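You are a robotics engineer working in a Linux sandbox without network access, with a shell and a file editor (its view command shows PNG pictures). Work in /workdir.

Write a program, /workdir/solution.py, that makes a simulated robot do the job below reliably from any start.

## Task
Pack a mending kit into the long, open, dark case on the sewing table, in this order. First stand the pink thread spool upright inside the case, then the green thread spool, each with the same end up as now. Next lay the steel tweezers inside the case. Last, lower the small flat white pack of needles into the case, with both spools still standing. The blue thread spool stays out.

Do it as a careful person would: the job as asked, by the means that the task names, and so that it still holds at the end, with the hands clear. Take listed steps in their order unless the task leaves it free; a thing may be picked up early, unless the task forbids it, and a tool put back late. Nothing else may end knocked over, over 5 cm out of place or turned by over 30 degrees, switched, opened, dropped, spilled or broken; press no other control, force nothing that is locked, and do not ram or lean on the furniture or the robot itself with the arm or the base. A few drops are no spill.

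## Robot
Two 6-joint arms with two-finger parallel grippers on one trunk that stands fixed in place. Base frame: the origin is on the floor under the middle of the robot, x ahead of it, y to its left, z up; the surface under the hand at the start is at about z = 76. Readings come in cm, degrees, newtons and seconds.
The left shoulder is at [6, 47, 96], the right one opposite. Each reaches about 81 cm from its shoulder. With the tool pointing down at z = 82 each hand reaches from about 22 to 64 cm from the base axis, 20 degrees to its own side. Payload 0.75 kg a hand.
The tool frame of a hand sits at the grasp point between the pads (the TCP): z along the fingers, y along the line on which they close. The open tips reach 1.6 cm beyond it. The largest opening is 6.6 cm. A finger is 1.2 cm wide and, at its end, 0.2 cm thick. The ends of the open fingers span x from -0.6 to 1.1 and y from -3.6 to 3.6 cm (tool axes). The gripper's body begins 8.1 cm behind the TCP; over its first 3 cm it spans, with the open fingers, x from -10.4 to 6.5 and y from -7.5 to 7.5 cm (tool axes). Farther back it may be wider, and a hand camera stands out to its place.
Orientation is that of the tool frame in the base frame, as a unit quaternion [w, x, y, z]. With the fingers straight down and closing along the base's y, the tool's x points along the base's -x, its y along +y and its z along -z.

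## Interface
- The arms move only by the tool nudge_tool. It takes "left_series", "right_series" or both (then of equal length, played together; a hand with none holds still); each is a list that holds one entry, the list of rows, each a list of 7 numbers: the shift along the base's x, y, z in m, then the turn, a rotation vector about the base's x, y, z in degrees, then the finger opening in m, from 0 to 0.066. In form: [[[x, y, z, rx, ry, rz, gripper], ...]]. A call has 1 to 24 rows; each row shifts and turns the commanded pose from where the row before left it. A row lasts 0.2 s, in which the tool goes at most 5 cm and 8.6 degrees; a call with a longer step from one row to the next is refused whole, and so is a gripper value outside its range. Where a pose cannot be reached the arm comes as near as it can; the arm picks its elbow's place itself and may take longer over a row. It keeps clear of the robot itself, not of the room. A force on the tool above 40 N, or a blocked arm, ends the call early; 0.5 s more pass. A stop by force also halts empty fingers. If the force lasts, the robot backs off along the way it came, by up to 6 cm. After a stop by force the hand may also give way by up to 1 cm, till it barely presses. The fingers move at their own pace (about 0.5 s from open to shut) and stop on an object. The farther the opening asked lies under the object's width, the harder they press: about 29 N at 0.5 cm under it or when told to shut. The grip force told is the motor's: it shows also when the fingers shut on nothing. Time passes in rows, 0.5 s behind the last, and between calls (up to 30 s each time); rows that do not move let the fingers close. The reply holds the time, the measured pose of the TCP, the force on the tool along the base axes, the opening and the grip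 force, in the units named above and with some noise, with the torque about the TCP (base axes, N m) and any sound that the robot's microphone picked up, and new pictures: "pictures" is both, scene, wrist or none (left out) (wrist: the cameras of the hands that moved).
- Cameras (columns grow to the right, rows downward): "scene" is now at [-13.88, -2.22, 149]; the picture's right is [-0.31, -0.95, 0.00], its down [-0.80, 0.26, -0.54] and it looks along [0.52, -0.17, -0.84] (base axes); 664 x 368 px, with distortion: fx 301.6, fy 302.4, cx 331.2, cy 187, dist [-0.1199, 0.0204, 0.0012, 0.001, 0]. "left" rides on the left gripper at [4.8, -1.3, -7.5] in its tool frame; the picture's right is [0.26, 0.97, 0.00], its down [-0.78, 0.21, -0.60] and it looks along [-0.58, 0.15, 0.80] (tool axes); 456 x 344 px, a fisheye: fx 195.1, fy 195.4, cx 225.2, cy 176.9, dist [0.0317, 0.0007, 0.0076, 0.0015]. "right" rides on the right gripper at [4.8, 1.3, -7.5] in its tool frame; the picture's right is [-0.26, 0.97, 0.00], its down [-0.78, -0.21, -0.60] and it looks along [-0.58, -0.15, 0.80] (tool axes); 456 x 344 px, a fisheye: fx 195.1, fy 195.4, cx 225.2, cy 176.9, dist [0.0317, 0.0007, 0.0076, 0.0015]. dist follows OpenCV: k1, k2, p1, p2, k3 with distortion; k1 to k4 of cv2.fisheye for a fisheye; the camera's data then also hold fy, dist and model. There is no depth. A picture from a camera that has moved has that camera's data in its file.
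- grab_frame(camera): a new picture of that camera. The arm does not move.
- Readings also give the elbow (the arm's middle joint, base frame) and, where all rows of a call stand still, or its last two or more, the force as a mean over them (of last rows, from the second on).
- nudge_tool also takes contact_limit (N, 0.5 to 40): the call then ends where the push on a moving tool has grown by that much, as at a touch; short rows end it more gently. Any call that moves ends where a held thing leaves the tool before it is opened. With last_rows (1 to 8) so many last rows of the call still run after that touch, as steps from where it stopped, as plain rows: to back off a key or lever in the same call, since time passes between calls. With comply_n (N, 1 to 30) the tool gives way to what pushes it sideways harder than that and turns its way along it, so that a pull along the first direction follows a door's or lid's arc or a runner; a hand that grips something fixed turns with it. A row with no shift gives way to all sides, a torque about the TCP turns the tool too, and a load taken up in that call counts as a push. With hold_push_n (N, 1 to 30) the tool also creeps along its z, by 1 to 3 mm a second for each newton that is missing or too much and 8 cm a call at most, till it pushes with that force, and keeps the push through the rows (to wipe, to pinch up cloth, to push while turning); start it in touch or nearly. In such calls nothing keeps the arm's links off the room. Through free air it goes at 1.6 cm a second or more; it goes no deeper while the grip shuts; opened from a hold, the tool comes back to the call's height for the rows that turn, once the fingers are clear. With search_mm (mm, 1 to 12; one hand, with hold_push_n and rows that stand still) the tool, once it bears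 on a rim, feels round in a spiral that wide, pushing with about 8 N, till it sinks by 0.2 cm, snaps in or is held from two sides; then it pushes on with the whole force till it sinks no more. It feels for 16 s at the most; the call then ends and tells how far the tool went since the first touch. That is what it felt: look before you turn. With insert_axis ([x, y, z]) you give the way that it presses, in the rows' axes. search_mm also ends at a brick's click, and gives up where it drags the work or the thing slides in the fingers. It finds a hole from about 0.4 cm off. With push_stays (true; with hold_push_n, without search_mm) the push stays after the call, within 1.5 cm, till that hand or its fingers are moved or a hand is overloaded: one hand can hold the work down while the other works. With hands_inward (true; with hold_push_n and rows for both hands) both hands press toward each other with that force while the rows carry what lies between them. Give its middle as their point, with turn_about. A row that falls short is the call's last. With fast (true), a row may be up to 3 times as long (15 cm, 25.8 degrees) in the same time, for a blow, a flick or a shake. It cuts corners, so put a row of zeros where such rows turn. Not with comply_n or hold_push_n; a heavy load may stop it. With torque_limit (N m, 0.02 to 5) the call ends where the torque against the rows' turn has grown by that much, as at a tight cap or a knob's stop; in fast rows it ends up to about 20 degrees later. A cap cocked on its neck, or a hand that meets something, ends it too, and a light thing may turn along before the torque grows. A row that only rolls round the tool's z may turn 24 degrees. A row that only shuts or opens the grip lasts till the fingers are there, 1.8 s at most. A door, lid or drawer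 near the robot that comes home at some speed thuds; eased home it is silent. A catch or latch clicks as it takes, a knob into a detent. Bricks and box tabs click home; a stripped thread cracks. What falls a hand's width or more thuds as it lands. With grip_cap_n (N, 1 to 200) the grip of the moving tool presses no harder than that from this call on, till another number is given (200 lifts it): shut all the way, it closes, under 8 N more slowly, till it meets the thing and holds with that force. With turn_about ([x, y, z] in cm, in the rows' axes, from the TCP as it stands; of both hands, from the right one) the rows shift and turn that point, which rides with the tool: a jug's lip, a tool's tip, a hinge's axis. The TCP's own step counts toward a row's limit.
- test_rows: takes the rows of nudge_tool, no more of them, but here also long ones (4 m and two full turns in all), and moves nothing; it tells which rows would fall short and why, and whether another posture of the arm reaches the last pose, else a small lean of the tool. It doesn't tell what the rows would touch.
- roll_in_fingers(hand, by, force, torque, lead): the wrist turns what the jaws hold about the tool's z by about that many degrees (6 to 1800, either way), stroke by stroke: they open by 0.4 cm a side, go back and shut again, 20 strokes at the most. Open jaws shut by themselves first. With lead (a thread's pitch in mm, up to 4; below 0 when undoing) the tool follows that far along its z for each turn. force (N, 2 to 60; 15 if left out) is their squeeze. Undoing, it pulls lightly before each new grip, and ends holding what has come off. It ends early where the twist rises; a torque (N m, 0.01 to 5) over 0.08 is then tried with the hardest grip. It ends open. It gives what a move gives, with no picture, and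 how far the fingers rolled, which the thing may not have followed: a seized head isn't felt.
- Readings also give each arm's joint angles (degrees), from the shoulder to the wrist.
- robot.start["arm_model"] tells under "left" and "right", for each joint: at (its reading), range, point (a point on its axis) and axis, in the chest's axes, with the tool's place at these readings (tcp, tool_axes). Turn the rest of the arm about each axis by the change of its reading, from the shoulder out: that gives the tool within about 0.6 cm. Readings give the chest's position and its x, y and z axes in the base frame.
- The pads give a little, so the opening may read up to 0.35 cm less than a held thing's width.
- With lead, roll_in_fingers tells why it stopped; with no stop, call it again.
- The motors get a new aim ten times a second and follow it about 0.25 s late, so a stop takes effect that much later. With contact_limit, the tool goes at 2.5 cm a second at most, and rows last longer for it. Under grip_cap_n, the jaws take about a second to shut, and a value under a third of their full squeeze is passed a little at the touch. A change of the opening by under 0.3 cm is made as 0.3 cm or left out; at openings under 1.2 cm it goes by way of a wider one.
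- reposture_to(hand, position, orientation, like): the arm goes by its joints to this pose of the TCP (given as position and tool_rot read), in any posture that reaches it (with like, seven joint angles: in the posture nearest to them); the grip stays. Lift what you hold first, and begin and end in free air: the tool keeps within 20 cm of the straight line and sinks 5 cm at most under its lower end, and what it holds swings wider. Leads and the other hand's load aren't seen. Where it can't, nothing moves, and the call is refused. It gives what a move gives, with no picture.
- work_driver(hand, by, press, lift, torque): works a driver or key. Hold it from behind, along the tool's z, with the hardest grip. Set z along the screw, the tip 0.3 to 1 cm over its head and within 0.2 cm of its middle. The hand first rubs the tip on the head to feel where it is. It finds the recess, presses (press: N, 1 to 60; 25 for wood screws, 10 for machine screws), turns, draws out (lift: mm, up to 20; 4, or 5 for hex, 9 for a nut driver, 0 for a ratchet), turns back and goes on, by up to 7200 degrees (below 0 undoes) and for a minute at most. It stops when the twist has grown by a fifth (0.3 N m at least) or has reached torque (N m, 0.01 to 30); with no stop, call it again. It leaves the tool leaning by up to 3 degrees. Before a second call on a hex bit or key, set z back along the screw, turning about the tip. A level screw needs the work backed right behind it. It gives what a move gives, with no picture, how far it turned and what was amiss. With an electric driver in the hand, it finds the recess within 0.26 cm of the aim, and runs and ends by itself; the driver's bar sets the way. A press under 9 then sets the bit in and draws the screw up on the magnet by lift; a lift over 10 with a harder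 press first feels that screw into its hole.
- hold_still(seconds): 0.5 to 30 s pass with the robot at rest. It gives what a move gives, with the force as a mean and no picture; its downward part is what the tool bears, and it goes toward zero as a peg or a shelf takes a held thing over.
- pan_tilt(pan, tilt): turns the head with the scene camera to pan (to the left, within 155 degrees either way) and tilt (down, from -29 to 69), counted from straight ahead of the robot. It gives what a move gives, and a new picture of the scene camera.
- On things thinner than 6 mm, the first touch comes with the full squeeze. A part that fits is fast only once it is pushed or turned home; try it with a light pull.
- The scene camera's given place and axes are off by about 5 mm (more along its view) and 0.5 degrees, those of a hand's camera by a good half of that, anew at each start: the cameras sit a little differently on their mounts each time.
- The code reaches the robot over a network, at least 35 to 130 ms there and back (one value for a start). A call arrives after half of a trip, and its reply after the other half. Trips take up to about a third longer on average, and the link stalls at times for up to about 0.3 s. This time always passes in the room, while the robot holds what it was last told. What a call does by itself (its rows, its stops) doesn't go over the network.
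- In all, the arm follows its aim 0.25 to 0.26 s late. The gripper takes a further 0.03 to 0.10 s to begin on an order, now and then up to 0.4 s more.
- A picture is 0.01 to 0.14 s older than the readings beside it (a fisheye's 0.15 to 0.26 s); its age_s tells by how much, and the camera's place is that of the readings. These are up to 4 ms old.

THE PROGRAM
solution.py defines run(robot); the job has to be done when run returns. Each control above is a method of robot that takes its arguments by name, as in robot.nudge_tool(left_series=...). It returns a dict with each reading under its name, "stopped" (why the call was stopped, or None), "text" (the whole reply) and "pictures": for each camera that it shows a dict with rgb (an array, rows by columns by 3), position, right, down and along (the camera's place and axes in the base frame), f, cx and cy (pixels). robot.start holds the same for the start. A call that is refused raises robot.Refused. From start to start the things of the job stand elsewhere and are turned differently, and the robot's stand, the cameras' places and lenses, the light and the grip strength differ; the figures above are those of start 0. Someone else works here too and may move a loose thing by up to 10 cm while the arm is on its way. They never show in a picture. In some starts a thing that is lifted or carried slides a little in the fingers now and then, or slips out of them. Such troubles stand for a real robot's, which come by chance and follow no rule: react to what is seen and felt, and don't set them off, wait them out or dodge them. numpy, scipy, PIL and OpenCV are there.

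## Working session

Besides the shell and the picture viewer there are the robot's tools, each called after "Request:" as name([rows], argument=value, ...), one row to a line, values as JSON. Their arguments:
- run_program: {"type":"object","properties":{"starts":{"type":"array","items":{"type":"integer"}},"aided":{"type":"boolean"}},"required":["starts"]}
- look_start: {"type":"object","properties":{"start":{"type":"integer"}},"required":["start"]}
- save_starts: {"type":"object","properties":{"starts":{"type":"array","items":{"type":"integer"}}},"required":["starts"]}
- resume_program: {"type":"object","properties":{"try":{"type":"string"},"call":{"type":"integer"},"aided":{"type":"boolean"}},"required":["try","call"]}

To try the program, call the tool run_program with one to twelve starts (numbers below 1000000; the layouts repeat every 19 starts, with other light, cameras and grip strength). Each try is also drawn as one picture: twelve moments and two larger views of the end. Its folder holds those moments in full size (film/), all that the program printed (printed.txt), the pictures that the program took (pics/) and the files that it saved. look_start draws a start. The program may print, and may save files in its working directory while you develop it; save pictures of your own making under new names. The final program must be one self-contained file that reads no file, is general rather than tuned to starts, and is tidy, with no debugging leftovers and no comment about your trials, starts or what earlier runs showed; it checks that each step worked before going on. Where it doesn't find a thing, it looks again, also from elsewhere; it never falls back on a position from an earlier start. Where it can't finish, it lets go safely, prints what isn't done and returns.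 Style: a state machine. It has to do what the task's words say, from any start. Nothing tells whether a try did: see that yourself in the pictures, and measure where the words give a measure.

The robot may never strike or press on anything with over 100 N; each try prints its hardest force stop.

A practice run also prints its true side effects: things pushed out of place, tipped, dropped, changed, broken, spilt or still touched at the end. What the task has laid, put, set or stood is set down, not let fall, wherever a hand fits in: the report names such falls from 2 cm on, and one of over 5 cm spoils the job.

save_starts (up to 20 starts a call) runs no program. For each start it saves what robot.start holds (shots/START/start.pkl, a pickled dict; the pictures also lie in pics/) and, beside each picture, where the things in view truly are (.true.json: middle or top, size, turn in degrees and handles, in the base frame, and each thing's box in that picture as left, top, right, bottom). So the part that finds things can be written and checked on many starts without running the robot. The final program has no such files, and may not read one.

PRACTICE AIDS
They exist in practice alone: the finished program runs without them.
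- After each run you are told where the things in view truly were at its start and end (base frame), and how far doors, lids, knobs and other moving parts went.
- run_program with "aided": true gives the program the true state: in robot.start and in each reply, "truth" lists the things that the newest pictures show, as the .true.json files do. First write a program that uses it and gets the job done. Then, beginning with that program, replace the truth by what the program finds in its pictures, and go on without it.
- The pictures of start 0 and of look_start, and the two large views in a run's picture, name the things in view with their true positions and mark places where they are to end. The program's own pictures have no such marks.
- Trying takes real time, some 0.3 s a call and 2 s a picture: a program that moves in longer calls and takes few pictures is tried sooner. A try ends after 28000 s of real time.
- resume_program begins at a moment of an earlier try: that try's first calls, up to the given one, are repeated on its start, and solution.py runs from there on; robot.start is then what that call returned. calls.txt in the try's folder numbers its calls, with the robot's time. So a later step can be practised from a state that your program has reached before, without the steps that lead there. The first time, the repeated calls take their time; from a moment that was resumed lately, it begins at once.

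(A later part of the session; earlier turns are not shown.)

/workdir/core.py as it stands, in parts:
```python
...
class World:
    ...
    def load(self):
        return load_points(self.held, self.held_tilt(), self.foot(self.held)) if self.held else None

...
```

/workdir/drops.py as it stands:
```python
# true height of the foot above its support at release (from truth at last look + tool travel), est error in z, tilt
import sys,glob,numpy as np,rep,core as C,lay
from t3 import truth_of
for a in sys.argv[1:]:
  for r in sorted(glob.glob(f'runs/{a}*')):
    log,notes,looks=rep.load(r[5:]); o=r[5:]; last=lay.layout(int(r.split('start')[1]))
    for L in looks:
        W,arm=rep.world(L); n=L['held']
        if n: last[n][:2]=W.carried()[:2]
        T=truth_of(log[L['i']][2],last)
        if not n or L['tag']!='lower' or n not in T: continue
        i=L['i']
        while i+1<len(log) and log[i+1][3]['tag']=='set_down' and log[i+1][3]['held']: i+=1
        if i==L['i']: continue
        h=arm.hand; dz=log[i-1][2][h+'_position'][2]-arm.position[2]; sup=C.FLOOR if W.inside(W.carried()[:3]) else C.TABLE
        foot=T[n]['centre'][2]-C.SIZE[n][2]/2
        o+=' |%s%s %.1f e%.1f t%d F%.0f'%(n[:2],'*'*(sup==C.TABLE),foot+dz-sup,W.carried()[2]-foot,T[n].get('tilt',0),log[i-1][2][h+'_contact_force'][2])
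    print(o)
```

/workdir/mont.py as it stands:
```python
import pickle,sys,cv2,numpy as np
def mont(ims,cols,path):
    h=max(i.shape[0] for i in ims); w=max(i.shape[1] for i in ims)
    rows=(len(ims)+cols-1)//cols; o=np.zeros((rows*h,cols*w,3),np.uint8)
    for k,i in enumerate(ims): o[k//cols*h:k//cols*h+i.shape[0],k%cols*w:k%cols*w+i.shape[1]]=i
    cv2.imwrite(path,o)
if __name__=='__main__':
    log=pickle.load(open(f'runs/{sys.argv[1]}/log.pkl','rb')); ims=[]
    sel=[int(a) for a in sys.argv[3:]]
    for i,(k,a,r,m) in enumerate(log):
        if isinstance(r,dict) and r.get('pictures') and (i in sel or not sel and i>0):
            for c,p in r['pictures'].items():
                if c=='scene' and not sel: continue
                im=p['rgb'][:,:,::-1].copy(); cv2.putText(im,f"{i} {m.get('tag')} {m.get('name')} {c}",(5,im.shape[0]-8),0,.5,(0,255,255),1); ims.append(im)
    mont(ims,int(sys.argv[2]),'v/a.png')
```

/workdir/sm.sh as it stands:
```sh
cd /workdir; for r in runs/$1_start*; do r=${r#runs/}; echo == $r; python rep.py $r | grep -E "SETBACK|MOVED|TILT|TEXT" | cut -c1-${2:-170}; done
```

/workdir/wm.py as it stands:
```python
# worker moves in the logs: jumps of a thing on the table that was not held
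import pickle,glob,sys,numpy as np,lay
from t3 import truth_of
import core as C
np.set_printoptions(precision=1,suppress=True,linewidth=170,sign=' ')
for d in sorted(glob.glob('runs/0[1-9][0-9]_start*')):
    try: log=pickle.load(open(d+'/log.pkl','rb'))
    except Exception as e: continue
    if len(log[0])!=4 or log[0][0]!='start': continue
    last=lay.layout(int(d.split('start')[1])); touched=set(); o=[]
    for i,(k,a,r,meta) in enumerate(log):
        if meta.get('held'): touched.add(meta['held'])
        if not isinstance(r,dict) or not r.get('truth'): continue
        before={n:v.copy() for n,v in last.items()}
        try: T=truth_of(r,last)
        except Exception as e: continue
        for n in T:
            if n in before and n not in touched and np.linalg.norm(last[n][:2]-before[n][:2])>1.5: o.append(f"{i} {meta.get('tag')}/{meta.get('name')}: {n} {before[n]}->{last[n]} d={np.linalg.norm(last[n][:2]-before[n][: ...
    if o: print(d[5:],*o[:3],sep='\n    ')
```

Request:
run_program(starts=[78,62,65,66,67,60,61,63,64,71], aided=true)

```text
start 78: the program ran to its end; ended at 312 s after 144 calls; force stops 0; side effects: none; picture: runs/017_start78/film.png
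truly, at the start (base frame, cm): thread spool middle [53.7, 74.7, 78.1], turned 48.0 degrees; thread spool middle [68.4, 33.7, 78.1], turned -97.0 degrees; tweezers middle [44.5, 56.9, 76.4], turned -29.0 degrees; black case of eyelet boxes middle [73.3, 60.5, 80.3], turned -32.0 degrees; sealed pack of machine needles middle [59.6, 47.9, 76.4], turned -105.0 degrees; handwheel middle [50.0, 74.4, 93.5], turned to 0.0 degrees (shut 0.0, open 360.0)
truly, at the end (base frame, cm): thread spool middle [67.5, 67.0, 78.5], turned -17.0 degrees; eyelet case top [73.3, 60.5, 76.4], turned -32.0 degrees; thread spool middle [64.7, 64.9, 78.5], turned -24.0 degrees; tweezers middle [72.7, 62.6, 76.8], turned -16.0 degrees; black case of eyelet boxes middle [73.3, 60.5, 80.3], turned -32.0 degrees; sealed pack of machine needles middle [70.8, 61.1, 77.3], turned -37.0 degrees; reverse lever middle [35.6, 77.7, 89.2], turned to -0.0 degrees (shut 0.0, open 22.0); handwheel middle [50.0, 74.4, 93.5], turned to 0.0 degrees (shut 0.0, open 360.0); winder latch middle [35.0, 89.9, 100.3], turned to 0.0 degrees (shut 0.0, open 48.0); stitch length dial middle [29.8, 84.6, 89.2], turned to 90.0 degrees (shut 0.0, open 180.0)
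truly, parts that move: handwheel turns from 0 (shut) to 360 (open) degrees: 0 at the start, 0 to 0 on the way, 0 at the end; reverse lever turns from 0 (shut) to 22 (open) degrees: -0 at the start, -0 to -0 on the way, -0 at the end; tack key slides from 0 (shut) to 3 (open) mm: -0 at the start, -0 to -0 on the way, -0 at the end; seam key slides from 0 (shut) to 3 (open) mm: -0 at the start, -0 to -0 on the way, -0 at the end; stitch length dial turns from 0 (shut) to 180 (open) degrees: 90 at the start, 90 to 90 on the way, 90 at the end; winder latch turns from 0 (shut) to 48 (open) degrees: 0 at the start, 0 to 0 on the way, 0 at the end; lamp key slides from 0 (shut) to 3 (open) mm: -0 at the start, -0 to -0 on the way, -0 at the end; main switch turns from 0 (shut) to 180 (open) degrees: 180 at the start, 180 to 180 on the way, 180 at the end
Setback: the needle pack must have been moved
The kit is packed.

start 62: the program ran to its end; ended at 386 s after 155 calls; force stops 0; side effects: none; picture: runs/017_start62/film.png
truly, at the start (base frame, cm): thread spool middle [47.9, 23.0, 78.1], turned -164.0 degrees; thread spool middle [42.5, -12.8, 78.1], turned 162.0 degrees; tweezers middle [33.0, 18.5, 76.4], turned 6.0 degrees; black case of eyelet boxes middle [53.2, 0.0, 80.3], turned -90.0 degrees; sealed pack of machine needles middle [42.7, 5.1, 76.4], turned -129.0 degrees; handwheel middle [48.0, 27.3, 93.5], turned to 0.0 degrees (shut 0.0, open 360.0); lamp key middle [50.6, 34.8, 102.5], slid to -0.0 (shut 0.0, open 0.3); tack key middle [50.6, 38.6, 102.5], slid to -0.0 (shut 0.0, open 0.3); reverse lever middle [40.1, 39.7, 89.2], turned to -0.0 degrees (shut 0.0, open 22.0); seam key middle [50.6, 42.5, 102.5], slid to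 -0.0 (shut 0.0, open 0.3); winder latch middle [48.3, 48.8, 100.3], turned to 0.0 degrees (shut 0.0, open 48.0); stitch length dial middle [40.9, 48.8, 89.2], turned to 90.0 degrees (shut 0.0, open 180.0); winder spindle middle [50.0, 52.5, 99.6], turned to 0.0 degrees (shut 0.0, open 360.0); main switch middle [64.5, 22.0, 82.6], turned to 180.0 degrees (shut 0.0, open 180.0)
truly, at the end (base frame, cm): thread spool middle [55.9, 4.1, 78.5], turned 158.0 degrees; eyelet case top [53.1, 0.0, 76.4], turned -90.0 degrees; thread spool middle [55.3, -4.8, 78.5], turned -146.0 degrees; tweezers middle [52.7, -8.2, 76.8], turned -84.0 degrees; black case of eyelet boxes middle [53.1, 0.0, 80.3], turned -90.0 degrees; sealed pack of machine needles middle [52.9, 9.1, 76.8], turned -91.0 degrees; winder latch middle [48.3, 48.8, 100.3], turned to 0.0 degrees (shut 0.0, open 48.0); pre-tension nut middle [41.3, 67.5, 98.0], turned to 135.0 degrees (shut 0.0, open 270.0); winder spindle middle [50.0, 52.5, 99.6], turned to 0.0 degrees (shut 0.0, open 360.0); seam key middle [50.6, 42.5, 102.5], slid to -0.0 (shut 0.0, open 0.3); stitch length dial middle [40.9, 48.8, 89.2], turned to 90.0 degrees (shut 0.0, open 180.0); tack key middle [50.6, 38.6, 102.5], slid to -0.0 (shut 0.0, open 0.3); reverse lever middle [40.1, 39.7, 89.2], turned to -0.0 degrees (shut 0.0, open 22.0); lamp key middle [50.6, 34.8, 102.5], slid to -0.0 (shut 0.0, open 0.3); foot pressure screw middle [49.8, 71.3, 101.9], turned to 135.0 degrees (shut 0.0, open 270.0); handwheel middle [48.0, 27.3, 93.5], turned to 0.0 degrees (shut 0.0, open 360.0)
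truly, parts that move: handwheel turns from 0 (shut) to 360 (open) degrees: 0 at the start, 0 to 0 on the way, 0 at the end; lamp key slides from 0 (shut) to 3 (open) mm: -0 at the start, -0 to -0 on the way, -0 at the end; tack key slides from 0 (shut) to 3 (open) mm: -0 at the start, -0 to -0 on the way, -0 at the end; reverse lever turns from 0 (shut) to 22 (open) degrees: -0 at the start, -0 to -0 on the way, -0 at the end; seam key slides from 0 (shut) to 3 (open) mm: -0 at the start, -0 to -0 on the way, -0 at the end; winder latch turns from 0 (shut) to 48 (open) degrees: 0 at the start, 0 to 0 on the way, 0 at the end; stitch length dial turns from 0 (shut) to 180 (open) degrees: 90 at the start, 90 to 90 on the way, 90 at the end; winder spindle turns from 0 (shut) to 360 (open) degrees: 0 at the start, 0 to 0 on the way, 0 at the end
Setback: the pink spool must have been moved
The kit is packed.

start 65: the program ran to its end; ended at 256 s after 115 calls; force stops 0; side effects: none; picture: runs/017_start65/film.png
truly, at the start (base frame, cm): thread spool middle [36.5, 13.0, 78.1], turned -161.0 degrees; thread spool middle [30.4, -10.8, 78.1], turned 107.0 degrees; tweezers middle [38.6, 25.4, 76.4], turned -79.0 degrees; black case of eyelet boxes middle [54.2, 1.3, 80.3], turned -86.0 degrees; sealed pack of machine needles middle [28.9, 5.3, 76.4], turned -176.0 degrees; handwheel middle [48.0, 27.3, 93.5], turned to 0.0 degrees (shut 0.0, open 360.0); lamp key middle [50.6, 34.8, 102.5], slid to -0.0 (shut 0.0, open 0.3); reverse lever middle [40.1, 39.7, 89.2], turned to -0.0 degrees (shut 0.0, open 22.0); seam key middle [50.6, 42.5, 102.5], slid to -0.0 (shut 0.0, open 0.3); winder latch middle [48.3, 48.8, 100.3], turned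 to 0.0 degrees (shut 0.0, open 48.0); stitch length dial middle [40.9, 48.8, 89.2], turned to 90.0 degrees (shut 0.0, open 180.0); winder spindle middle [50.0, 52.5, 99.6], turned to 0.0 degrees (shut 0.0, open 360.0); main switch middle [64.5, 22.0, 82.6], turned to 180.0 degrees (shut 0.0, open 180.0); table drawer middle [43.6, -6.0, 66.3], slid to 0.0 (shut 0.0, open 25.0); thread spool middle [55.9, -23.0, 78.1], turned -90.0 degrees; thread cone middle [76.5, 14.5, 92.9], turned -90.0 degrees
truly, at the end (base frame, cm): thread spool middle [56.4, 4.4, 78.5], turned 78.0 degrees; eyelet case top [54.2, 1.3, 76.4], turned -86.0 degrees; thread spool middle [57.2, -2.1, 78.5], turned -120.0 degrees; tweezers middle [53.3, 8.7, 76.8], turned 90.0 degrees; black case of eyelet boxes middle [54.2, 1.3, 80.3], turned -86.0 degrees; sealed pack of machine needles middle [55.9, -8.4, 76.8], turned 96.0 degrees; winder latch middle [48.3, 48.8, 100.3], turned to 0.0 degrees (shut 0.0, open 48.0); pre-tension nut middle [41.3, 67.5, 98.0], turned to 135.0 degrees (shut 0.0, open 270.0); winder spindle middle [50.0, 52.5, 99.6], turned to 0.0 degrees (shut 0.0, open 360.0); seam key middle [50.6, 42.5, 102.5], slid to -0.0 (shut 0.0, open 0.3); stitch length dial middle [40.9, 48.8, 89.2], turned to 90.0 degrees (shut 0.0, open 180.0); tack key middle [50.6, 38.7, 102.5], slid to -0.0 (shut 0.0, open 0.3); reverse lever middle [40.1, 39.7, 89.2], turned to -0.0 degrees (shut 0.0, open 22.0); lamp key middle [50.6, 34.8, 102.5], slid to -0.0 (shut 0.0, open 0.3); foot pressure screw middle [49.8, 71.3, 101.9], turned to 135.0 degrees (shut 0.0, open 270.0); handwheel middle [48.0, 27.3, 93.5], turned to 0.0 degrees (shut 0.0, open 360.0)
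truly, parts that move: handwheel turns from 0 (shut) to 360 (open) degrees: 0 at the start, 0 to 0 on the way, 0 at the end; lamp key slides from 0 (shut) to 3 (open) mm: -0 at the start, -0 to -0 on the way, -0 at the end; reverse lever turns from 0 (shut) to 22 (open) degrees: -0 at the start, -0 to -0 on the way, -0 at the end; seam key slides from 0 (shut) to 3 (open) mm: -0 at the start, -0 to -0 on the way, -0 at the end; winder latch turns from 0 (shut) to 48 (open) degrees: 0 at the start, 0 to 0 on the way, 0 at the end; stitch length dial turns from 0 (shut) to 180 (open) degrees: 90 at the start, 90 to 90 on the way, 90 at the end; winder spindle turns from 0 (shut) to 360 (open) degrees: 0 at the start, 0 to 0 on the way, 0 at the end; main switch turns from 0 (shut) to 180 (open) degrees: 180 at the start, 180 to 180 on the way, 180 at the end
The kit is packed.

start 66: the program ran to its end; ended at 330 s after 140 calls; force stops 1, the hardest at 40 N; side effects: none; picture: runs/017_start66/film.png
truly, at the start (base frame, cm): thread spool middle [54.7, 23.2, 78.1], turned 35.0 degrees; thread spool middle [43.2, -6.6, 78.1], turned -18.0 degrees; tweezers middle [31.3, 18.6, 76.4], turned 112.0 degrees; black case of eyelet boxes middle [56.1, 0.2, 80.3], turned -98.0 degrees; sealed pack of machine needles middle [37.8, -14.7, 76.4], turned -38.0 degrees; handwheel middle [48.0, 27.3, 93.5], turned to 0.0 degrees (shut 0.0, open 360.0); lamp key middle [50.6, 34.8, 102.5], slid to -0.0 (shut 0.0, open 0.3); reverse lever middle [40.1, 39.7, 89.2], turned to -0.0 degrees (shut 0.0, open 22.0); tack key middle [50.6, 38.7, 102.5], slid to -0.0 (shut 0.0, open 0.3); seam key middle [50.6, 42.5, 102.5], slid to -0.0 (shut 0.0,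 open 0.3); thread spool middle [56.6, -23.0, 78.1], turned -90.0 degrees; stitch length dial middle [40.9, 48.8, 89.2], turned to 90.0 degrees (shut 0.0, open 180.0); winder latch middle [48.3, 48.8, 100.3], turned to 0.0 degrees (shut 0.0, open 48.0); table drawer middle [43.6, -6.0, 66.3], slid to 0.0 (shut 0.0, open 25.0); main switch middle [64.5, 22.0, 82.6], turned to 180.0 degrees (shut 0.0, open 180.0); winder spindle middle [50.0, 52.5, 99.6], turned to 0.0 degrees (shut 0.0, open 360.0)
truly, at the end (base frame, cm): thread spool middle [56.6, 4.3, 78.5], turned -14.0 degrees; eyelet case top [56.1, 0.2, 76.4], turned -98.0 degrees; thread spool middle [56.1, -9.4, 78.5], turned -1.0 degrees; tweezers middle [58.6, 9.0, 76.8], turned -72.0 degrees; black case of eyelet boxes middle [56.1, 0.2, 80.3], turned -98.0 degrees; sealed pack of machine needles middle [56.6, -0.9, 76.8], turned 90.0 degrees; winder latch middle [48.3, 48.8, 100.3], turned to 0.0 degrees (shut 0.0, open 48.0); winder spindle middle [50.0, 52.5, 99.6], turned to 0.0 degrees (shut 0.0, open 360.0); seam key middle [50.6, 42.5, 102.5], slid to -0.0 (shut 0.0, open 0.3); stitch length dial middle [40.9, 48.8, 89.2], turned to 90.0 degrees (shut 0.0, open 180.0); tack key middle [50.6, 38.7, 102.5], slid to -0.0 (shut 0.0, open 0.3); reverse lever middle [40.1, 39.7, 89.2], turned to -0.0 degrees (shut 0.0, open 22.0); lamp key middle [50.6, 34.8, 102.5], slid to -0.0 (shut 0.0, open 0.3); foot pressure screw middle [49.8, 71.3, 101.9], turned to 135.0 degrees (shut 0.0, open 270.0); handwheel middle [48.0, 27.3, 93.5], turned to 0.0 degrees (shut 0.0, open 360.0)
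truly, parts that move: handwheel turns from 0 (shut) to 360 (open) degrees: 0 at the start, 0 to 0 on the way, 0 at the end; lamp key slides from 0 (shut) to 3 (open) mm: -0 at the start, -0 to -0 on the way, -0 at the end; reverse lever turns from 0 (shut) to 22 (open) degrees: -0 at the start, -0 to -0 on the way, -0 at the end; tack key slides from 0 (shut) to 3 (open) mm: -0 at the start, -0 to -0 on the way, -0 at the end; seam key slides from 0 (shut) to 3 (open) mm: -0 at the start, -0 to -0 on the way, -0 at the end; stitch length dial turns from 0 (shut) to 180 (open) degrees: 90 at the start, 90 to 90 on the way, 90 at the end; winder latch turns from 0 (shut) to 48 (open) degrees: 0 at the start, 0 to 0 on the way, 0 at the end; table drawer slides from 0 (shut) to 250 (open) mm: 0 at the start, 0 to 0 on the way, 0 at the end
The kit is packed.

start 67: the program ran to its end; ended at 256 s after 118 calls; force stops 0; side effects: none; picture: runs/017_start67/film.png
truly, at the start (base frame, cm): thread spool middle [41.3, 6.6, 78.1], turned -25.0 degrees; thread spool middle [37.2, -25.6, 78.1], turned -146.0 degrees; tweezers middle [30.0, 0.9, 76.4], turned -120.0 degrees; black case of eyelet boxes middle [52.8, -0.9, 80.3], turned -85.0 degrees; sealed pack of machine needles middle [29.7, -24.9, 76.4], turned -164.0 degrees; handwheel middle [48.0, 17.3, 93.5], turned to 0.0 degrees (shut 0.0, open 360.0); lamp key middle [50.6, 24.8, 102.5], slid to -0.0 (shut 0.0, open 0.3); tack key middle [50.6, 28.7, 102.5], slid to -0.0 (shut 0.0, open 0.3); reverse lever middle [40.1, 29.7, 89.2], turned to -0.0 degrees (shut 0.0, open 22.0); winder latch middle [48.3, 38.8, 100.3], turned to 0.0 degrees (shut 0.0, open 48.0); stitch length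 dial middle [40.9, 38.8, 89.2], turned to 90.0 degrees (shut 0.0, open 180.0); main switch middle [64.5, 12.0, 82.6], turned to 180.0 degrees (shut 0.0, open 180.0); thread cone middle [76.5, 4.5, 92.9], turned -90.0 degrees
truly, at the end (base frame, cm): thread spool middle [55.2, 2.7, 78.5], turned -58.0 degrees; eyelet case top [52.8, -0.9, 76.4], turned -85.0 degrees; thread spool middle [55.4, -3.5, 78.5], turned 32.0 degrees; tweezers middle [52.7, 7.0, 76.8], turned -91.0 degrees; black case of eyelet boxes middle [52.8, -0.9, 80.3], turned -85.0 degrees; sealed pack of machine needles middle [54.2, -10.5, 76.8], turned -84.0 degrees; foot pressure screw middle [49.8, 61.3, 101.9], turned to 135.0 degrees (shut 0.0, open 270.0); winder latch middle [48.3, 38.8, 100.3], turned to 0.0 degrees (shut 0.0, open 48.0); winder spindle middle [50.0, 42.5, 99.6], turned to 0.0 degrees (shut 0.0, open 360.0); stitch length dial middle [40.9, 38.8, 89.2], turned to 90.0 degrees (shut 0.0, open 180.0); seam key middle [50.6, 32.5, 102.5], slid to -0.0 (shut 0.0, open 0.3); tack key middle [50.6, 28.7, 102.5], slid to -0.0 (shut 0.0, open 0.3); reverse lever middle [40.1, 29.7, 89.2], turned to -0.0 degrees (shut 0.0, open 22.0); lamp key middle [50.6, 24.8, 102.5], slid to -0.0 (shut 0.0, open 0.3)
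truly, parts that move: handwheel turns from 0 (shut) to 360 (open) degrees: 0 at the start, 0 to 0 on the way, 0 at the end; lamp key slides from 0 (shut) to 3 (open) mm: -0 at the start, -0 to -0 on the way, -0 at the end; tack key slides from 0 (shut) to 3 (open) mm: -0 at the start, -0 to -0 on the way, -0 at the end; reverse lever turns from 0 (shut) to 22 (open) degrees: -0 at the start, -0 to -0 on the way, -0 at the end; winder latch turns from 0 (shut) to 48 (open) degrees: 0 at the start, 0 to 0 on the way, 0 at the end; stitch length dial turns from 0 (shut) to 180 (open) degrees: 90 at the start, 90 to 90 on the way, 90 at the end; main switch turns from 0 (shut) to 180 (open) degrees: 180 at the start, 180 to 180 on the way, 180 at the end; pre-tension nut turns from 0 (shut) to 270 (open) degrees: 135 at the start, 135 to 135 on the way, 135 at the end
The kit is packed.

start 60: the program ran to its end; ended at 272 s after 125 calls; force stops 0; side effects: none; picture: runs/017_start60/film.png
truly, at the start (base frame, cm): thread spool middle [40.0, 14.5, 78.1], turned -98.0 degrees; eyelet case top [39.0, 1.0, 76.4], turned 175.0 degrees; thread spool middle [44.9, -14.4, 78.1], turned -129.0 degrees; tweezers middle [25.1, 13.7, 76.4], turned 137.0 degrees; black case of eyelet boxes middle [39.0, 1.0, 80.3], turned 175.0 degrees; sealed pack of machine needles middle [32.8, -22.5, 76.4], turned -4.0 degrees; handwheel middle [43.0, 22.3, 93.5], turned to 0.0 degrees (shut 0.0, open 360.0); lamp key middle [45.6, 29.8, 102.5], slid to -0.0 (shut 0.0, open 0.3); tack key middle [45.6, 33.7, 102.5], slid to -0.0 (shut 0.0, open 0.3); reverse lever middle [35.1, 34.7, 89.2], turned to -0.0 degrees (shut 0.0, open 22.0); seam key middle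 [45.6, 37.5, 102.5], slid to -0.0 (shut 0.0, open 0.3); winder latch middle [43.3, 43.8, 100.3], turned to 0.0 degrees (shut 0.0, open 48.0); stitch length dial middle [35.9, 43.8, 89.2], turned to 90.0 degrees (shut 0.0, open 180.0); main switch middle [59.5, 17.0, 82.6], turned to 180.0 degrees (shut 0.0, open 180.0); thread spool middle [50.3, -28.0, 78.1], turned -90.0 degrees; winder spindle middle [45.0, 47.5, 99.6], turned to 0.0 degrees (shut 0.0, open 360.0)
truly, at the end (base frame, cm): thread spool middle [38.7, -1.8, 78.5], turned 112.0 degrees; eyelet case top [38.9, 0.3, 76.4], turned 175.0 degrees; thread spool middle [30.0, -0.9, 78.5], turned -74.0 degrees; tweezers middle [34.6, 1.6, 76.8], turned 174.0 degrees; black case of eyelet boxes middle [38.9, 0.3, 80.3], turned 175.0 degrees; sealed pack of machine needles middle [46.8, 0.6, 76.8], turned 174.0 degrees; pre-tension nut middle [36.3, 62.5, 98.0], turned to 135.0 degrees (shut 0.0, open 270.0); winder latch middle [43.3, 43.8, 100.3], turned to 0.0 degrees (shut 0.0, open 48.0); winder spindle middle [45.0, 47.5, 99.6], turned to 0.0 degrees (shut 0.0, open 360.0); seam key middle [45.6, 37.5, 102.5], slid to -0.0 (shut 0.0, open 0.3); foot pressure screw middle [44.8, 66.3, 101.9], turned to 135.0 degrees (shut 0.0, open 270.0); stitch length dial middle [35.9, 43.8, 89.2], turned to 90.0 degrees (shut 0.0, open 180.0); tack key middle [45.6, 33.7, 102.5], slid to -0.0 (shut 0.0, open 0.3); reverse lever middle [35.1, 34.7, 89.2], turned to -0.0 degrees (shut 0.0, open 22.0); lamp key middle [45.6, 29.8, 102.5], slid to -0.0 (shut 0.0, open 0.3); tension nut middle [37.0, 62.6, 87.7], turned to 135.0 degrees (shut 0.0, open 270.0)
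truly, parts that move: handwheel turns from 0 (shut) to 360 (open) degrees: 0 at the start, 0 to 0 on the way, 0 at the end; lamp key slides from 0 (shut) to 3 (open) mm: -0 at the start, -0 to -0 on the way, -0 at the end; tack key slides from 0 (shut) to 3 (open) mm: -0 at the start, -0 to -0 on the way, -0 at the end; reverse lever turns from 0 (shut) to 22 (open) degrees: -0 at the start, -0 to -0 on the way, -0 at the end; seam key slides from 0 (shut) to 3 (open) mm: -0 at the start, -0 to -0 on the way, -0 at the end; winder latch turns from 0 (shut) to 48 (open) degrees: 0 at the start, 0 to 0 on the way, 0 at the end; stitch length dial turns from 0 (shut) to 180 (open) degrees: 90 at the start, 90 to 90 on the way, 90 at the end; main switch turns from 0 (shut) to 180 (open) degrees: 180 at the start, 180 to 180 on the way, 180 at the end
Setback: the pink spool must have been moved
The kit is packed.

start 61: the program ran to its end; ended at 249 s after 116 calls; force stops 0; side effects: none; picture: runs/017_start61/film.png
truly, at the start (base frame, cm): thread spool middle [25.9, 12.1, 78.1], turned -170.0 degrees; thread spool middle [36.0, -18.6, 78.1], turned 159.0 degrees; tweezers middle [29.1, 7.5, 76.4], turned -11.0 degrees; black case of eyelet boxes middle [49.1, -5.7, 80.3], turned -92.0 degrees; sealed pack of machine needles middle [28.8, -14.0, 76.4], turned 8.0 degrees; handwheel middle [43.0, 22.3, 93.5], turned to 0.0 degrees (shut 0.0, open 360.0); lamp key middle [45.6, 29.8, 102.5], slid to -0.0 (shut 0.0, open 0.3); tack key middle [45.6, 33.7, 102.5], slid to -0.0 (shut 0.0, open 0.3); reverse lever middle [35.1, 34.7, 89.2], turned to -0.0 degrees (shut 0.0, open 22.0); seam key middle [45.6, 37.5, 102.5], slid to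 -0.0 (shut 0.0, open 0.3); thread spool middle [50.5, -28.0, 78.1], turned -90.0 degrees; main switch middle [59.5, 17.0, 82.6], turned to 180.0 degrees (shut 0.0, open 180.0); winder latch middle [43.3, 43.8, 100.3], turned to 0.0 degrees (shut 0.0, open 48.0); stitch length dial middle [35.9, 43.8, 89.2], turned to 90.0 degrees (shut 0.0, open 180.0); table drawer middle [38.6, -11.0, 66.3], slid to 0.0 (shut 0.0, open 25.0); thread cone middle [71.5, 9.5, 92.9], turned -90.0 degrees
truly, at the end (base frame, cm): thread spool middle [46.6, -14.5, 78.5], turned -47.0 degrees; eyelet case top [49.1, -5.8, 76.4], turned -92.0 degrees; thread spool middle [50.6, -14.8, 78.5], turned -38.0 degrees; tweezers middle [49.5, 2.5, 76.8], turned 89.0 degrees; black case of eyelet boxes middle [49.1, -5.8, 80.3], turned -92.0 degrees; sealed pack of machine needles middle [49.9, -7.8, 76.8], turned 87.0 degrees; pre-tension nut middle [36.3, 62.5, 98.0], turned to 135.0 degrees (shut 0.0, open 270.0); winder latch middle [43.3, 43.8, 100.3], turned to 0.0 degrees (shut 0.0, open 48.0); winder spindle middle [45.0, 47.5, 99.6], turned to 0.0 degrees (shut 0.0, open 360.0); foot pressure screw middle [44.8, 66.3, 101.9], turned to 135.0 degrees (shut 0.0, open 270.0); seam key middle [45.6, 37.5, 102.5], slid to -0.0 (shut 0.0, open 0.3); stitch length dial middle [35.9, 43.8, 89.2], turned to 90.0 degrees (shut 0.0, open 180.0); tack key middle [45.6, 33.7, 102.5], slid to -0.0 (shut 0.0, open 0.3); tension nut middle [37.0, 62.6, 87.7], turned to 135.0 degrees (shut 0.0, open 270.0); reverse lever middle [35.1, 34.7, 89.2], turned to -0.0 degrees (shut 0.0, open 22.0); lamp key middle [45.6, 29.8, 102.5], slid to -0.0 (shut 0.0, open 0.3)
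truly, parts that move: handwheel turns from 0 (shut) to 360 (open) degrees: 0 at the start, 0 to 0 on the way, 0 at the end; lamp key slides from 0 (shut) to 3 (open) mm: -0 at the start, -0 to -0 on the way, -0 at the end; tack key slides from 0 (shut) to 3 (open) mm: -0 at the start, -0 to -0 on the way, -0 at the end; reverse lever turns from 0 (shut) to 22 (open) degrees: -0 at the start, -0 to -0 on the way, -0 at the end; seam key slides from 0 (shut) to 3 (open) mm: -0 at the start, -0 to -0 on the way, -0 at the end; main switch turns from 0 (shut) to 180 (open) degrees: 180 at the start, 180 to 180 on the way, 180 at the end; winder latch turns from 0 (shut) to 48 (open) degrees: 0 at the start, 0 to 0 on the way, 0 at the end; stitch length dial turns from 0 (shut) to 180 (open) degrees: 90 at the start, 90 to 90 on the way, 90 at the end
The kit is packed.

start 63: the program ran to its end; ended at 234 s after 113 calls; force stops 0; side effects: none; picture: runs/017_start63/film.png
truly, at the start (base frame, cm): thread spool middle [38.8, 6.2, 78.1], turned -25.0 degrees; thread spool middle [28.7, -20.7, 78.1], turned -59.0 degrees; tweezers middle [41.0, 23.3, 76.4], turned -120.0 degrees; black case of eyelet boxes middle [48.3, -2.5, 80.3], turned 88.0 degrees; sealed pack of machine needles middle [34.0, -11.8, 76.4], turned 80.0 degrees; handwheel middle [48.0, 27.3, 93.5], turned to 0.0 degrees (shut 0.0, open 360.0); thread spool middle [55.5, -23.0, 78.1], turned -90.0 degrees; reverse lever middle [40.1, 39.7, 89.2], turned to -0.0 degrees (shut 0.0, open 22.0); table drawer middle [43.6, -6.0, 66.3], slid to 0.0 (shut 0.0, open 25.0); switch box plug middle [73.7, -16.0, 84.0], turned -90.0 degrees; winder latch middle [48.3, 48.8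, 100.3], turned to 0.0 degrees (shut 0.0, open 48.0); stitch length dial middle [40.9, 48.8, 89.2], turned to 90.0 degrees (shut 0.0, open 180.0)
truly, at the end (base frame, cm): thread spool middle [50.7, 0.6, 78.5], turned -63.0 degrees; eyelet case top [48.3, -2.5, 76.4], turned 89.0 degrees; thread spool middle [47.9, -5.1, 78.5], turned -58.0 degrees; tweezers middle [48.1, 6.0, 76.8], turned 84.0 degrees; black case of eyelet boxes middle [48.3, -2.5, 80.3], turned 89.0 degrees; sealed pack of machine needles middle [48.2, -11.7, 76.8], turned 87.0 degrees; winder latch middle [48.3, 48.8, 100.3], turned to 0.0 degrees (shut 0.0, open 48.0); winder spindle middle [50.0, 52.5, 99.6], turned to 0.0 degrees (shut 0.0, open 360.0); seam key middle [50.6, 42.5, 102.5], slid to -0.0 (shut 0.0, open 0.3); stitch length dial middle [40.9, 48.8, 89.2], turned to 90.0 degrees (shut 0.0, open 180.0); tack key middle [50.6, 38.7, 102.5], slid to -0.0 (shut 0.0, open 0.3); reverse lever middle [40.1, 39.7, 89.2], turned to -0.0 degrees (shut 0.0, open 22.0); lamp key middle [50.6, 34.8, 102.5], slid to -0.0 (shut 0.0, open 0.3); foot pressure screw middle [49.8, 71.3, 101.9], turned to 135.0 degrees (shut 0.0, open 270.0); handwheel middle [48.0, 27.3, 93.5], turned to 0.0 degrees (shut 0.0, open 360.0)
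truly, parts that move: handwheel turns from 0 (shut) to 360 (open) degrees: 0 at the start, 0 to 0 on the way, 0 at the end; reverse lever turns from 0 (shut) to 22 (open) degrees: -0 at the start, -0 to -0 on the way, -0 at the end; table drawer slides from 0 (shut) to 250 (open) mm: 0 at the start, 0 to 0 on the way, 0 at the end; winder latch turns from 0 (shut) to 48 (open) degrees: 0 at the start, 0 to 0 on the way, 0 at the end; stitch length dial turns from 0 (shut) to 180 (open) degrees: 90 at the start, 90 to 90 on the way, 90 at the end; foot pressure screw turns from 0 (shut) to 270 (open) degrees: 135 at the start, 135 to 135 on the way, 135 at the end; pre-tension nut turns from 0 (shut) to 270 (open) degrees: 135 at the start, 135 to 135 on the way, 135 at the end; winder spindle turns from 0 (shut) to 360 (open) degrees: 0 at the start, 0 to 0 on the way, 0 at the end
The kit is packed.

start 64: the program ran to its end; ended at 244 s after 117 calls; force stops 0; side effects: none; picture: runs/017_start64/film.png
truly, at the start (base frame, cm): thread spool middle [26.6, 14.9, 78.1], turned 85.0 degrees; thread spool middle [23.4, -22.8, 78.1], turned -35.0 degrees; tweezers middle [23.3, 5.6, 76.4], turned 83.0 degrees; black case of eyelet boxes middle [45.7, -2.4, 80.3], turned -90.0 degrees; sealed pack of machine needles middle [29.0, -4.8, 76.4], turned 88.0 degrees; handwheel middle [43.0, 22.3, 93.5], turned to 0.0 degrees (shut 0.0, open 360.0); lamp key middle [45.6, 29.8, 102.5], slid to -0.0 (shut 0.0, open 0.3); tack key middle [45.6, 33.6, 102.5], slid to -0.0 (shut 0.0, open 0.3); reverse lever middle [35.1, 34.7, 89.2], turned to -0.0 degrees (shut 0.0, open 22.0); seam key middle [45.6, 37.5, 102.5], slid to -0.0 (shut 0.0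, open 0.3); winder latch middle [43.3, 43.8, 100.3], turned to 0.0 degrees (shut 0.0, open 48.0); stitch length dial middle [35.9, 43.8, 89.2], turned to 90.0 degrees (shut 0.0, open 180.0); winder spindle middle [45.0, 47.5, 99.6], turned to 0.0 degrees (shut 0.0, open 360.0); thread spool middle [51.0, -28.0, 78.1], turned -90.0 degrees; main switch middle [59.5, 17.0, 82.6], turned to 180.0 degrees (shut 0.0, open 180.0); table drawer middle [38.6, -11.0, 66.3], slid to 0.0 (shut 0.0, open 25.0)
truly, at the end (base frame, cm): thread spool middle [48.3, -10.6, 78.5], turned -18.0 degrees; eyelet case top [45.7, -2.4, 76.4], turned -90.0 degrees; thread spool middle [43.8, -11.1, 78.5], turned -93.0 degrees; tweezers middle [45.8, 5.5, 76.8], turned -92.0 degrees; black case of eyelet boxes middle [45.7, -2.4, 80.3], turned -90.0 degrees; sealed pack of machine needles middle [46.3, -4.5, 76.8], turned -89.0 degrees; pre-tension nut middle [36.3, 62.5, 98.0], turned to 135.0 degrees (shut 0.0, open 270.0); winder latch middle [43.3, 43.8, 100.3], turned to 0.0 degrees (shut 0.0, open 48.0); winder spindle middle [45.0, 47.5, 99.6], turned to 0.0 degrees (shut 0.0, open 360.0); seam key middle [45.6, 37.5, 102.5], slid to -0.0 (shut 0.0, open 0.3); foot pressure screw middle [44.8, 66.3, 101.9], turned to 135.0 degrees (shut 0.0, open 270.0); stitch length dial middle [35.9, 43.8, 89.2], turned to 90.0 degrees (shut 0.0, open 180.0); tack key middle [45.6, 33.6, 102.5], slid to -0.0 (shut 0.0, open 0.3); reverse lever middle [35.1, 34.7, 89.2], turned to -0.0 degrees (shut 0.0, open 22.0); lamp key middle [45.6, 29.8, 102.5], slid to -0.0 (shut 0.0, open 0.3); tension nut middle [37.1, 62.6, 87.7], turned to 135.0 degrees (shut 0.0, open 270.0)
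truly, parts that move: handwheel turns from 0 (shut) to 360 (open) degrees: 0 at the start, 0 to 0 on the way, 0 at the end; lamp key slides from 0 (shut) to 3 (open) mm: -0 at the start, -0 to -0 on the way, -0 at the end; tack key slides from 0 (shut) to 3 (open) mm: -0 at the start, -0 to -0 on the way, -0 at the end; reverse lever turns from 0 (shut) to 22 (open) degrees: -0 at the start, -0 to -0 on the way, -0 at the end; seam key slides from 0 (shut) to 3 (open) mm: -0 at the start, -0 to -0 on the way, -0 at the end; winder latch turns from 0 (shut) to 48 (open) degrees: 0 at the start, 0 to 0 on the way, 0 at the end; stitch length dial turns from 0 (shut) to 180 (open) degrees: 90 at the start, 90 to 90 on the way, 90 at the end; winder spindle turns from 0 (shut) to 360 (open) degrees: 0 at the start, 0 to 0 on the way, 0 at the end
The kit is packed.

start 71: the program ran to its end; ended at 239 s after 111 calls; force stops 0; side effects: none; picture: runs/017_start71/film.png
truly, at the start (base frame, cm): thread spool middle [41.4, 9.1, 78.1], turned 61.0 degrees; thread spool middle [38.9, -15.4, 78.1], turned -8.0 degrees; tweezers middle [34.6, 12.6, 76.4], turned -99.0 degrees; black case of eyelet boxes middle [55.5, -10.1, 80.3], turned -79.0 degrees; sealed pack of machine needles middle [31.4, -6.3, 76.4], turned -160.0 degrees; handwheel middle [48.0, 17.3, 93.5], turned to 0.0 degrees (shut 0.0, open 360.0); lamp key middle [50.6, 24.8, 102.5], slid to -0.0 (shut 0.0, open 0.3); reverse lever middle [40.1, 29.7, 89.2], turned to -0.0 degrees (shut 0.0, open 22.0); tack key middle [50.6, 28.7, 102.5], slid to -0.0 (shut 0.0, open 0.3); seam key middle [50.6, 32.5, 102.5], slid to -0.0 (shut 0.0, open 0.3); winder latch middle [48.3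, 38.8, 100.3], turned to 0.0 degrees (shut 0.0, open 48.0); stitch length dial middle [40.9, 38.8, 89.2], turned to 90.0 degrees (shut 0.0, open 180.0); thread spool middle [53.1, -33.0, 78.1], turned -90.0 degrees; winder spindle middle [50.0, 42.5, 99.6], turned to 0.0 degrees (shut 0.0, open 360.0); main switch middle [64.5, 12.0, 82.6], turned to 180.0 degrees (shut 0.0, open 180.0); table drawer middle [43.6, -16.0, 66.3], slid to 0.0 (shut 0.0, open 25.0)
truly, at the end (base frame, cm): thread spool middle [58.6, -14.8, 78.5], turned 24.0 degrees; thread spool middle [56.1, -2.3, 78.5], turned 112.0 degrees; tweezers middle [56.8, -18.6, 76.8], turned -70.0 degrees; black case of eyelet boxes middle [55.5, -10.2, 80.3], turned -79.0 degrees; sealed pack of machine needles middle [56.0, -8.3, 76.8], turned -79.0 degrees; pre-tension nut middle [41.3, 57.5, 98.0], turned to 135.0 degrees (shut 0.0, open 270.0); foot pressure screw middle [49.8, 61.3, 101.9], turned to 135.0 degrees (shut 0.0, open 270.0); winder latch middle [48.3, 38.8, 100.3], turned to 0.0 degrees (shut 0.0, open 48.0); winder spindle middle [50.0, 42.5, 99.6], turned to 0.0 degrees (shut 0.0, open 360.0); stitch length dial middle [40.9, 38.8, 89.2], turned to 90.0 degrees (shut 0.0, open 180.0); tension nut middle [42.0, 57.6, 87.7], turned to 135.0 degrees (shut 0.0, open 270.0); seam key middle [50.6, 32.5, 102.5], slid to -0.0 (shut 0.0, open 0.3); tack key middle [50.6, 28.7, 102.5], slid to -0.0 (shut 0.0, open 0.3); reverse lever middle [40.1, 29.7, 89.2], turned to -0.0 degrees (shut 0.0, open 22.0); lamp key middle [50.6, 24.8, 102.5], slid to -0.0 (shut 0.0, open 0.3)
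truly, parts that move: handwheel turns from 0 (shut) to 360 (open) degrees: 0 at the start, 0 to 0 on the way, 0 at the end; lamp key slides from 0 (shut) to 3 (open) mm: -0 at the start, -0 to -0 on the way, -0 at the end; reverse lever turns from 0 (shut) to 22 (open) degrees: -0 at the start, -0 to -0 on the way, -0 at the end; tack key slides from 0 (shut) to 3 (open) mm: -0 at the start, -0 to -0 on the way, -0 at the end; seam key slides from 0 (shut) to 3 (open) mm: -0 at the start, -0 to -0 on the way, -0 at the end; winder latch turns from 0 (shut) to 48 (open) degrees: 0 at the start, 0 to 0 on the way, 0 at the end; stitch length dial turns from 0 (shut) to 180 (open) degrees: 90 at the start, 90 to 90 on the way, 90 at the end; winder spindle turns from 0 (shut) to 360 (open) degrees: 0 at the start, 0 to 0 on the way, 0 at the end
The kit is packed.
```

```bash
cd /workdir && cp v015.py solution.py && cp core.py v017.py && sh sm.sh 017; python drops.py 017; python wm.py | sed -n '/^017/,$p'; python rep.py 017_start60 | cut -c1-200 | head -40
```

```text
== 017_start60
 11 SETBACK in descend the pink spool must have been moved
 15 #6 insp l |cas 52% 0.73 (0.6 -0.2 0) |blu 54% 0.53 |pin 100% 0.03/0.91 (-0.2 0.1) |twe 81% 0.82 (0.0 0.0 0) pink MOVED [ 9.3 -2.3 -0.9]
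== 017_start61
== 017_start62
 12 #5 desc l |pin 100% 0.48/0.68 (5.5 9.5) pink MOVED [ 0.9  1.2  3.5]
 12 SETBACK in descend the pink spool must have been moved
 16 #6 insp l |cas 38% 0.60 (0.6 0.1 -0) |pin 100% 0.49/1.00 (0.4 0.3) pink MOVED [-4.9 -9.2  0.2]
152 #32 insp l |gre 100% 1.00 (-0.1 0.2) |pin 90% 0.96 (0.1 0.0) |pac 100% 1.00 (0.1 0.0 0) |twe 100% 0.72/0.87 X tweezers MOVED [-0.5  2.7  3.3]
== 017_start63
== 017_start64
== 017_start65
== 017_start66
== 017_start67
== 017_start71
== 017_start78
113 #26 desc l |pac 100% -0.04/1.00 (-0.2 0.8 1) pack MOVED [-3.6  6.2 -0.3]
113 SETBACK in descend the needle pack must have been moved
143 #32 insp l |gre 100% 0.96 (-0.5 0.9) |pin 75% 0.93 (-0.4 1.1) |pac 95% 1.00 (-0.2 1.3 -0) TILT9 |twe 100% 0.90 (-0.4 1.2 1)
017_start60 |pi -0.0 e0.2 t1 F6 |gr -0.0 e0.3 t1 F-2 |tw -0.0 e0.2 t2 F10 |pa 0.3 e0.1 t8 F5
017_start61 |pi 0.1 e0.0 t1 F6 |gr 0.0 e0.2 t1 F10 |tw 0.7 e-0.2 t8 F3 |pa 0.1 e-0.1 t2 F3
017_start62 |pi -0.0 e0.2 t1 F7 |gr 0.0 e0.0 t2 F4 |tw* -0.0 e0.1 t0 F9 |tw 0.2 e0.3 t5 F6 |pa 0.7 e0.2 t14 F6
017_start63 |pi -0.0 e0.1 t2 F5 |gr 0.1 e-0.2 t3 F2 |tw 0.4 e0.1 t4 F5 |pa 0.3 e-0.1 t4 F5
017_start64 |pi 0.1 e0.1 t3 F7 |gr 0.0 e0.1 t2 F7 |tw -0.0 e0.4 t1 F9 |pa 0.0 e0.1 t2 F5
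017_start65 |pi -0.0 e0.1 t2 F3 |gr -0.1 e0.3 t2 F3 |tw 0.1 e0.5 t8 F5 |pa 0.8 e-0.0 t12 F5
017_start66 |pi* -0.1 e0.0 t0 F6 |pi 0.0 e0.0 t1 F3 |gr 0.0 e0.0 t1 F5 |tw 0.2 e0.5 t9 F6 |pa 0.9 e-0.1 t25 F4
017_start67 |pi -0.0 e0.2 t1 F7 |gr 0.0 e0.1 t3 F5 |tw 0.5 e0.2 t8 F4 |pa 0.3 e-0.0 t5 F5
017_start71 |pi 0.1 e0.1 t0 F6 |gr -0.0 e0.1 t0 F5 |tw 1.1 e-0.2 t8 F4 |pa 0.2 e0.1 t7 F5
017_start78 |pi* 0.2 e-0.2 t11 F6 |pi 0.1 e0.1 t5 F7 |gr 0.1 e0.0 t4 F3 |tw 1.3 e0.5 t16 F6 |pa 1.2 e-0.0 t21 F-5
017_start60
    10 descend/pink: pink [ 40.   14.5 -98. ]->[ 48.   12.9 -99. ] d=8.2
    11 descend/pink: pink [ 48.   12.9 -99. ]->[ 49.6  12.6 -99. ] d=1.6
017_start62
    11 descend/pink: pink [  47.9   23.  -164. ]->[  43.8   15.7 -165. ] d=8.4
017_start78
    112 descend/pack: pack [ 59.6  47.9 -15. ]->[ 56.1  54.  -16. ] d=7.0
  5 #0 surv s
  6 #1 surv s |cas n0.96 (1.0 -0.5 -0) |gre n1.00 (0.7 -0.5) |blu n1.00 |pin n1.00 (0.9 -0.3) |pac n1.00 (0.7 -0.5 -0) |twe n0.88 X
  0 #2 surv r
  0 #3 surv l
  6 plan pink left pick [ 40.2  14.3  76.  300.  -10.    0.    0.    0.    0.    0. ] place [ 38.7  -0.7  76.4  86.  -10.   -0.    0.    0.    0.    0. ] 12s
  9 #4 appr l |pin 100% 1.00 (-0.0 0.0)
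 11 #5 desc l |pin 100% 0.08/0.58 X MISSED {'pink'}
 11 SETBACK in descend the pink spool must have been moved
 15 #6 insp l |cas 52% 0.73 (0.6 -0.2 0) |blu 54% 0.53 |pin 100% 0.03/0.91 (-0.2 0.1) |twe 81% 0.82 (0.0 0.0 0) pink MOVED [ 9.3 -2.3 -0.9]
 15 plan pink left pick [ 49.4  12.7  76.  240.  -10.    0.    0.    0.    0.    0. ] place [ 39.   -1.3  76.4  85.  -10.   -0.    0.    0.    0.    0. ] 16s
 18 #7 appr l |gre 75% 0.78 (0.1 0.2) |pin 100% 1.00 (-0.1 0.1) |pac 100% 0.85 (0.0 -0.1 -0)
 20 #8 desc l |pin 100% 1.00 (-0.1 0.1)
 25 opening 2.23
 28 #9 carr l |pin 100% 1.00 HELD[ -0.2   3.1 -10.9] d[ 0.2  0.2  0.3] t1/1
 34 #10 lowe l |pin 100% 1.00 HELD[ -0.2   3.1 -11.3] d[ 0.1  0.1  0.2] t1/1
 34 place [ 38.9  -1.1  76.4  84.9 -11.3   0.    0.    0.    0.    0. ]
 44 #11 insp l |pin 100% 1.00 (0.2 0.1)
 45 plan green right pick [ 44.9 -14.   76.   30.  -10.    0.    0.    0.    0.    0. ] place [ 29.8  -0.6  76.4  84.8 -10.    0.    0.    0.    0.    0. ] 11s
 48 #12 appr r |gre 100% 0.99 (-0.3 -0.1) |blu 100% 1.00 (-0.5 0.2)
 50 #13 desc r |gre 100% 1.00 (-0.3 -0.2) |blu 100% 1.00 (-0.5 0.1)
 55 opening 2.23
 57 #14 carr r |gre 100% 0.95 HELD[  0.    3.1 -10. ] d[-0.1 -0.2  0.3] t1/1
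 61 #15 lowe r |gre 100% 0.93 HELD[ -0.    3.1 -10.7] d[-0.1 -0.2  0.3] t1/1
 61 place [ 29.8  -0.7  76.4  84.7 -10.7   0.    0.    0.    0.    0. ]
 70 #16 insp r |gre 100% 1.00 (-0.1 -0.1) |pin 60% 0.83 (0.0 -0.0)
 71 plan tweezers left pick [  24.9   13.7   76.   317.2    0.     0.     0.     0.     0.     0. ] place [  34.6    1.8   76.4  353.9    0.     0.     2.4    0.     0.     0. ] 5s
 74 #17 appr l |twe 56% 0.75 (-0.2 -0.1 -0)
 76 #18 desc l |twe 81% 0.99 (-0.2 -0.0 -0)
 81 opening 0.81
 83 #19 carr l
 86 #20 lowe l
 86 place [ 34.6   1.9  76.4 353.6  -0.    0.1   2.1   0.    0.    0. ]
 95 #21 insp l |gre 100% 0.98 (-0.3 0.3) |pin 67% 0.82 (-0.2 0.3) |twe 100% 1.00 (-0.2 0.2 0)
 96 plan pack right pick [ 32.6 -22.7  76.   85.7 -10.    0.    0.    0.    0.    0. ] place [ 46.9   0.6  76.4 264.  -10.   -1.4   7.1  -0.   -0.   -0. ] 2s
 99 #22 appr r |pac 100% 1.00 (-0.2 -0.2 -0)
101 #23 desc r |pac 100% 0.99 (-0.2 -0.2 -0)
108 opening 2.92
111 #24 carr r |pac 100% 1.00 HELD[  0.5   1.8 -10.2] d[-0.1 -0.   0.1] t9/10
114 #25 lowe r |pac 100% 1.00 HELD[ 0.5  1.8 -9.4] d[-0.2  0.   0.1] t7/8
114 place [ 46.9   0.4  76.4 263.8  -9.4  -1.3   7.1   0.    0.    0. ]
```

```bash
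cd /workdir && cat > cm.py <<'EOF'
# when did the case (or a resting thing) get nudged?  python cm.py NNN
import pickle,glob,sys,numpy as np,lay
from t3 import truth_of
np.set_printoptions(precision=1,suppress=True,linewidth=170,sign=' ')
for d in sorted(glob.glob(f'runs/{sys.argv[1]}_start*')):
    log=pickle.load(open(d+'/log.pkl','rb')); last=None; o=[]; li=0
    for i,(k,a,r,meta) in enumerate(log):
        if not isinstance(r,dict): continue
        if r.get('stopped'): o.append(f"{i} {meta.get('tag')}/{meta.get('name')} STOP {str(r['stopped'])[:70]}")
        for t in r.get('truth') or []:
            if t['name'].startswith('black case'):
                p=np.r_[t['centre'][:2],t['yaw']]
                if last is not None and np.linalg.norm(p[:2]-last[:2])>0.15: o.append(f"{li}..{i} {meta.get('tag')}/{meta.get('name')} case moved {p-last}")
                last,li=p,i
    if o: print(d[5:],*o,sep='\n    ')
EOF
python cm.py 017; python cm.py 016; python cm.py 014
```

```text
017_start60
    89..90 set_down/tweezers case moved [ 0.2 -0.3  0. ]
    90..91 set_down/tweezers case moved [ 0.  -0.3  0. ]
    117..118 set_down/pack case moved [-0.3  0.   0. ]
017_start66
    110 inspect/tweezers STOP stopped in row 1 (left hand): the force on the tool passed its limit a
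016_start56
    98 grasp/pack STOP stopped in row 1 (right hand): the force on the tool passed its limit 
016_start59
    50..51 set_down/green case moved [ 0.2  0.   0. ]
014_start23
    71 carry/tweezers STOP stopped in row 11 (left hand): the held thing left the tool; the comma
014_start34
    116..117 set_down/pack case moved [-0.1 -0.3  0. ]
```

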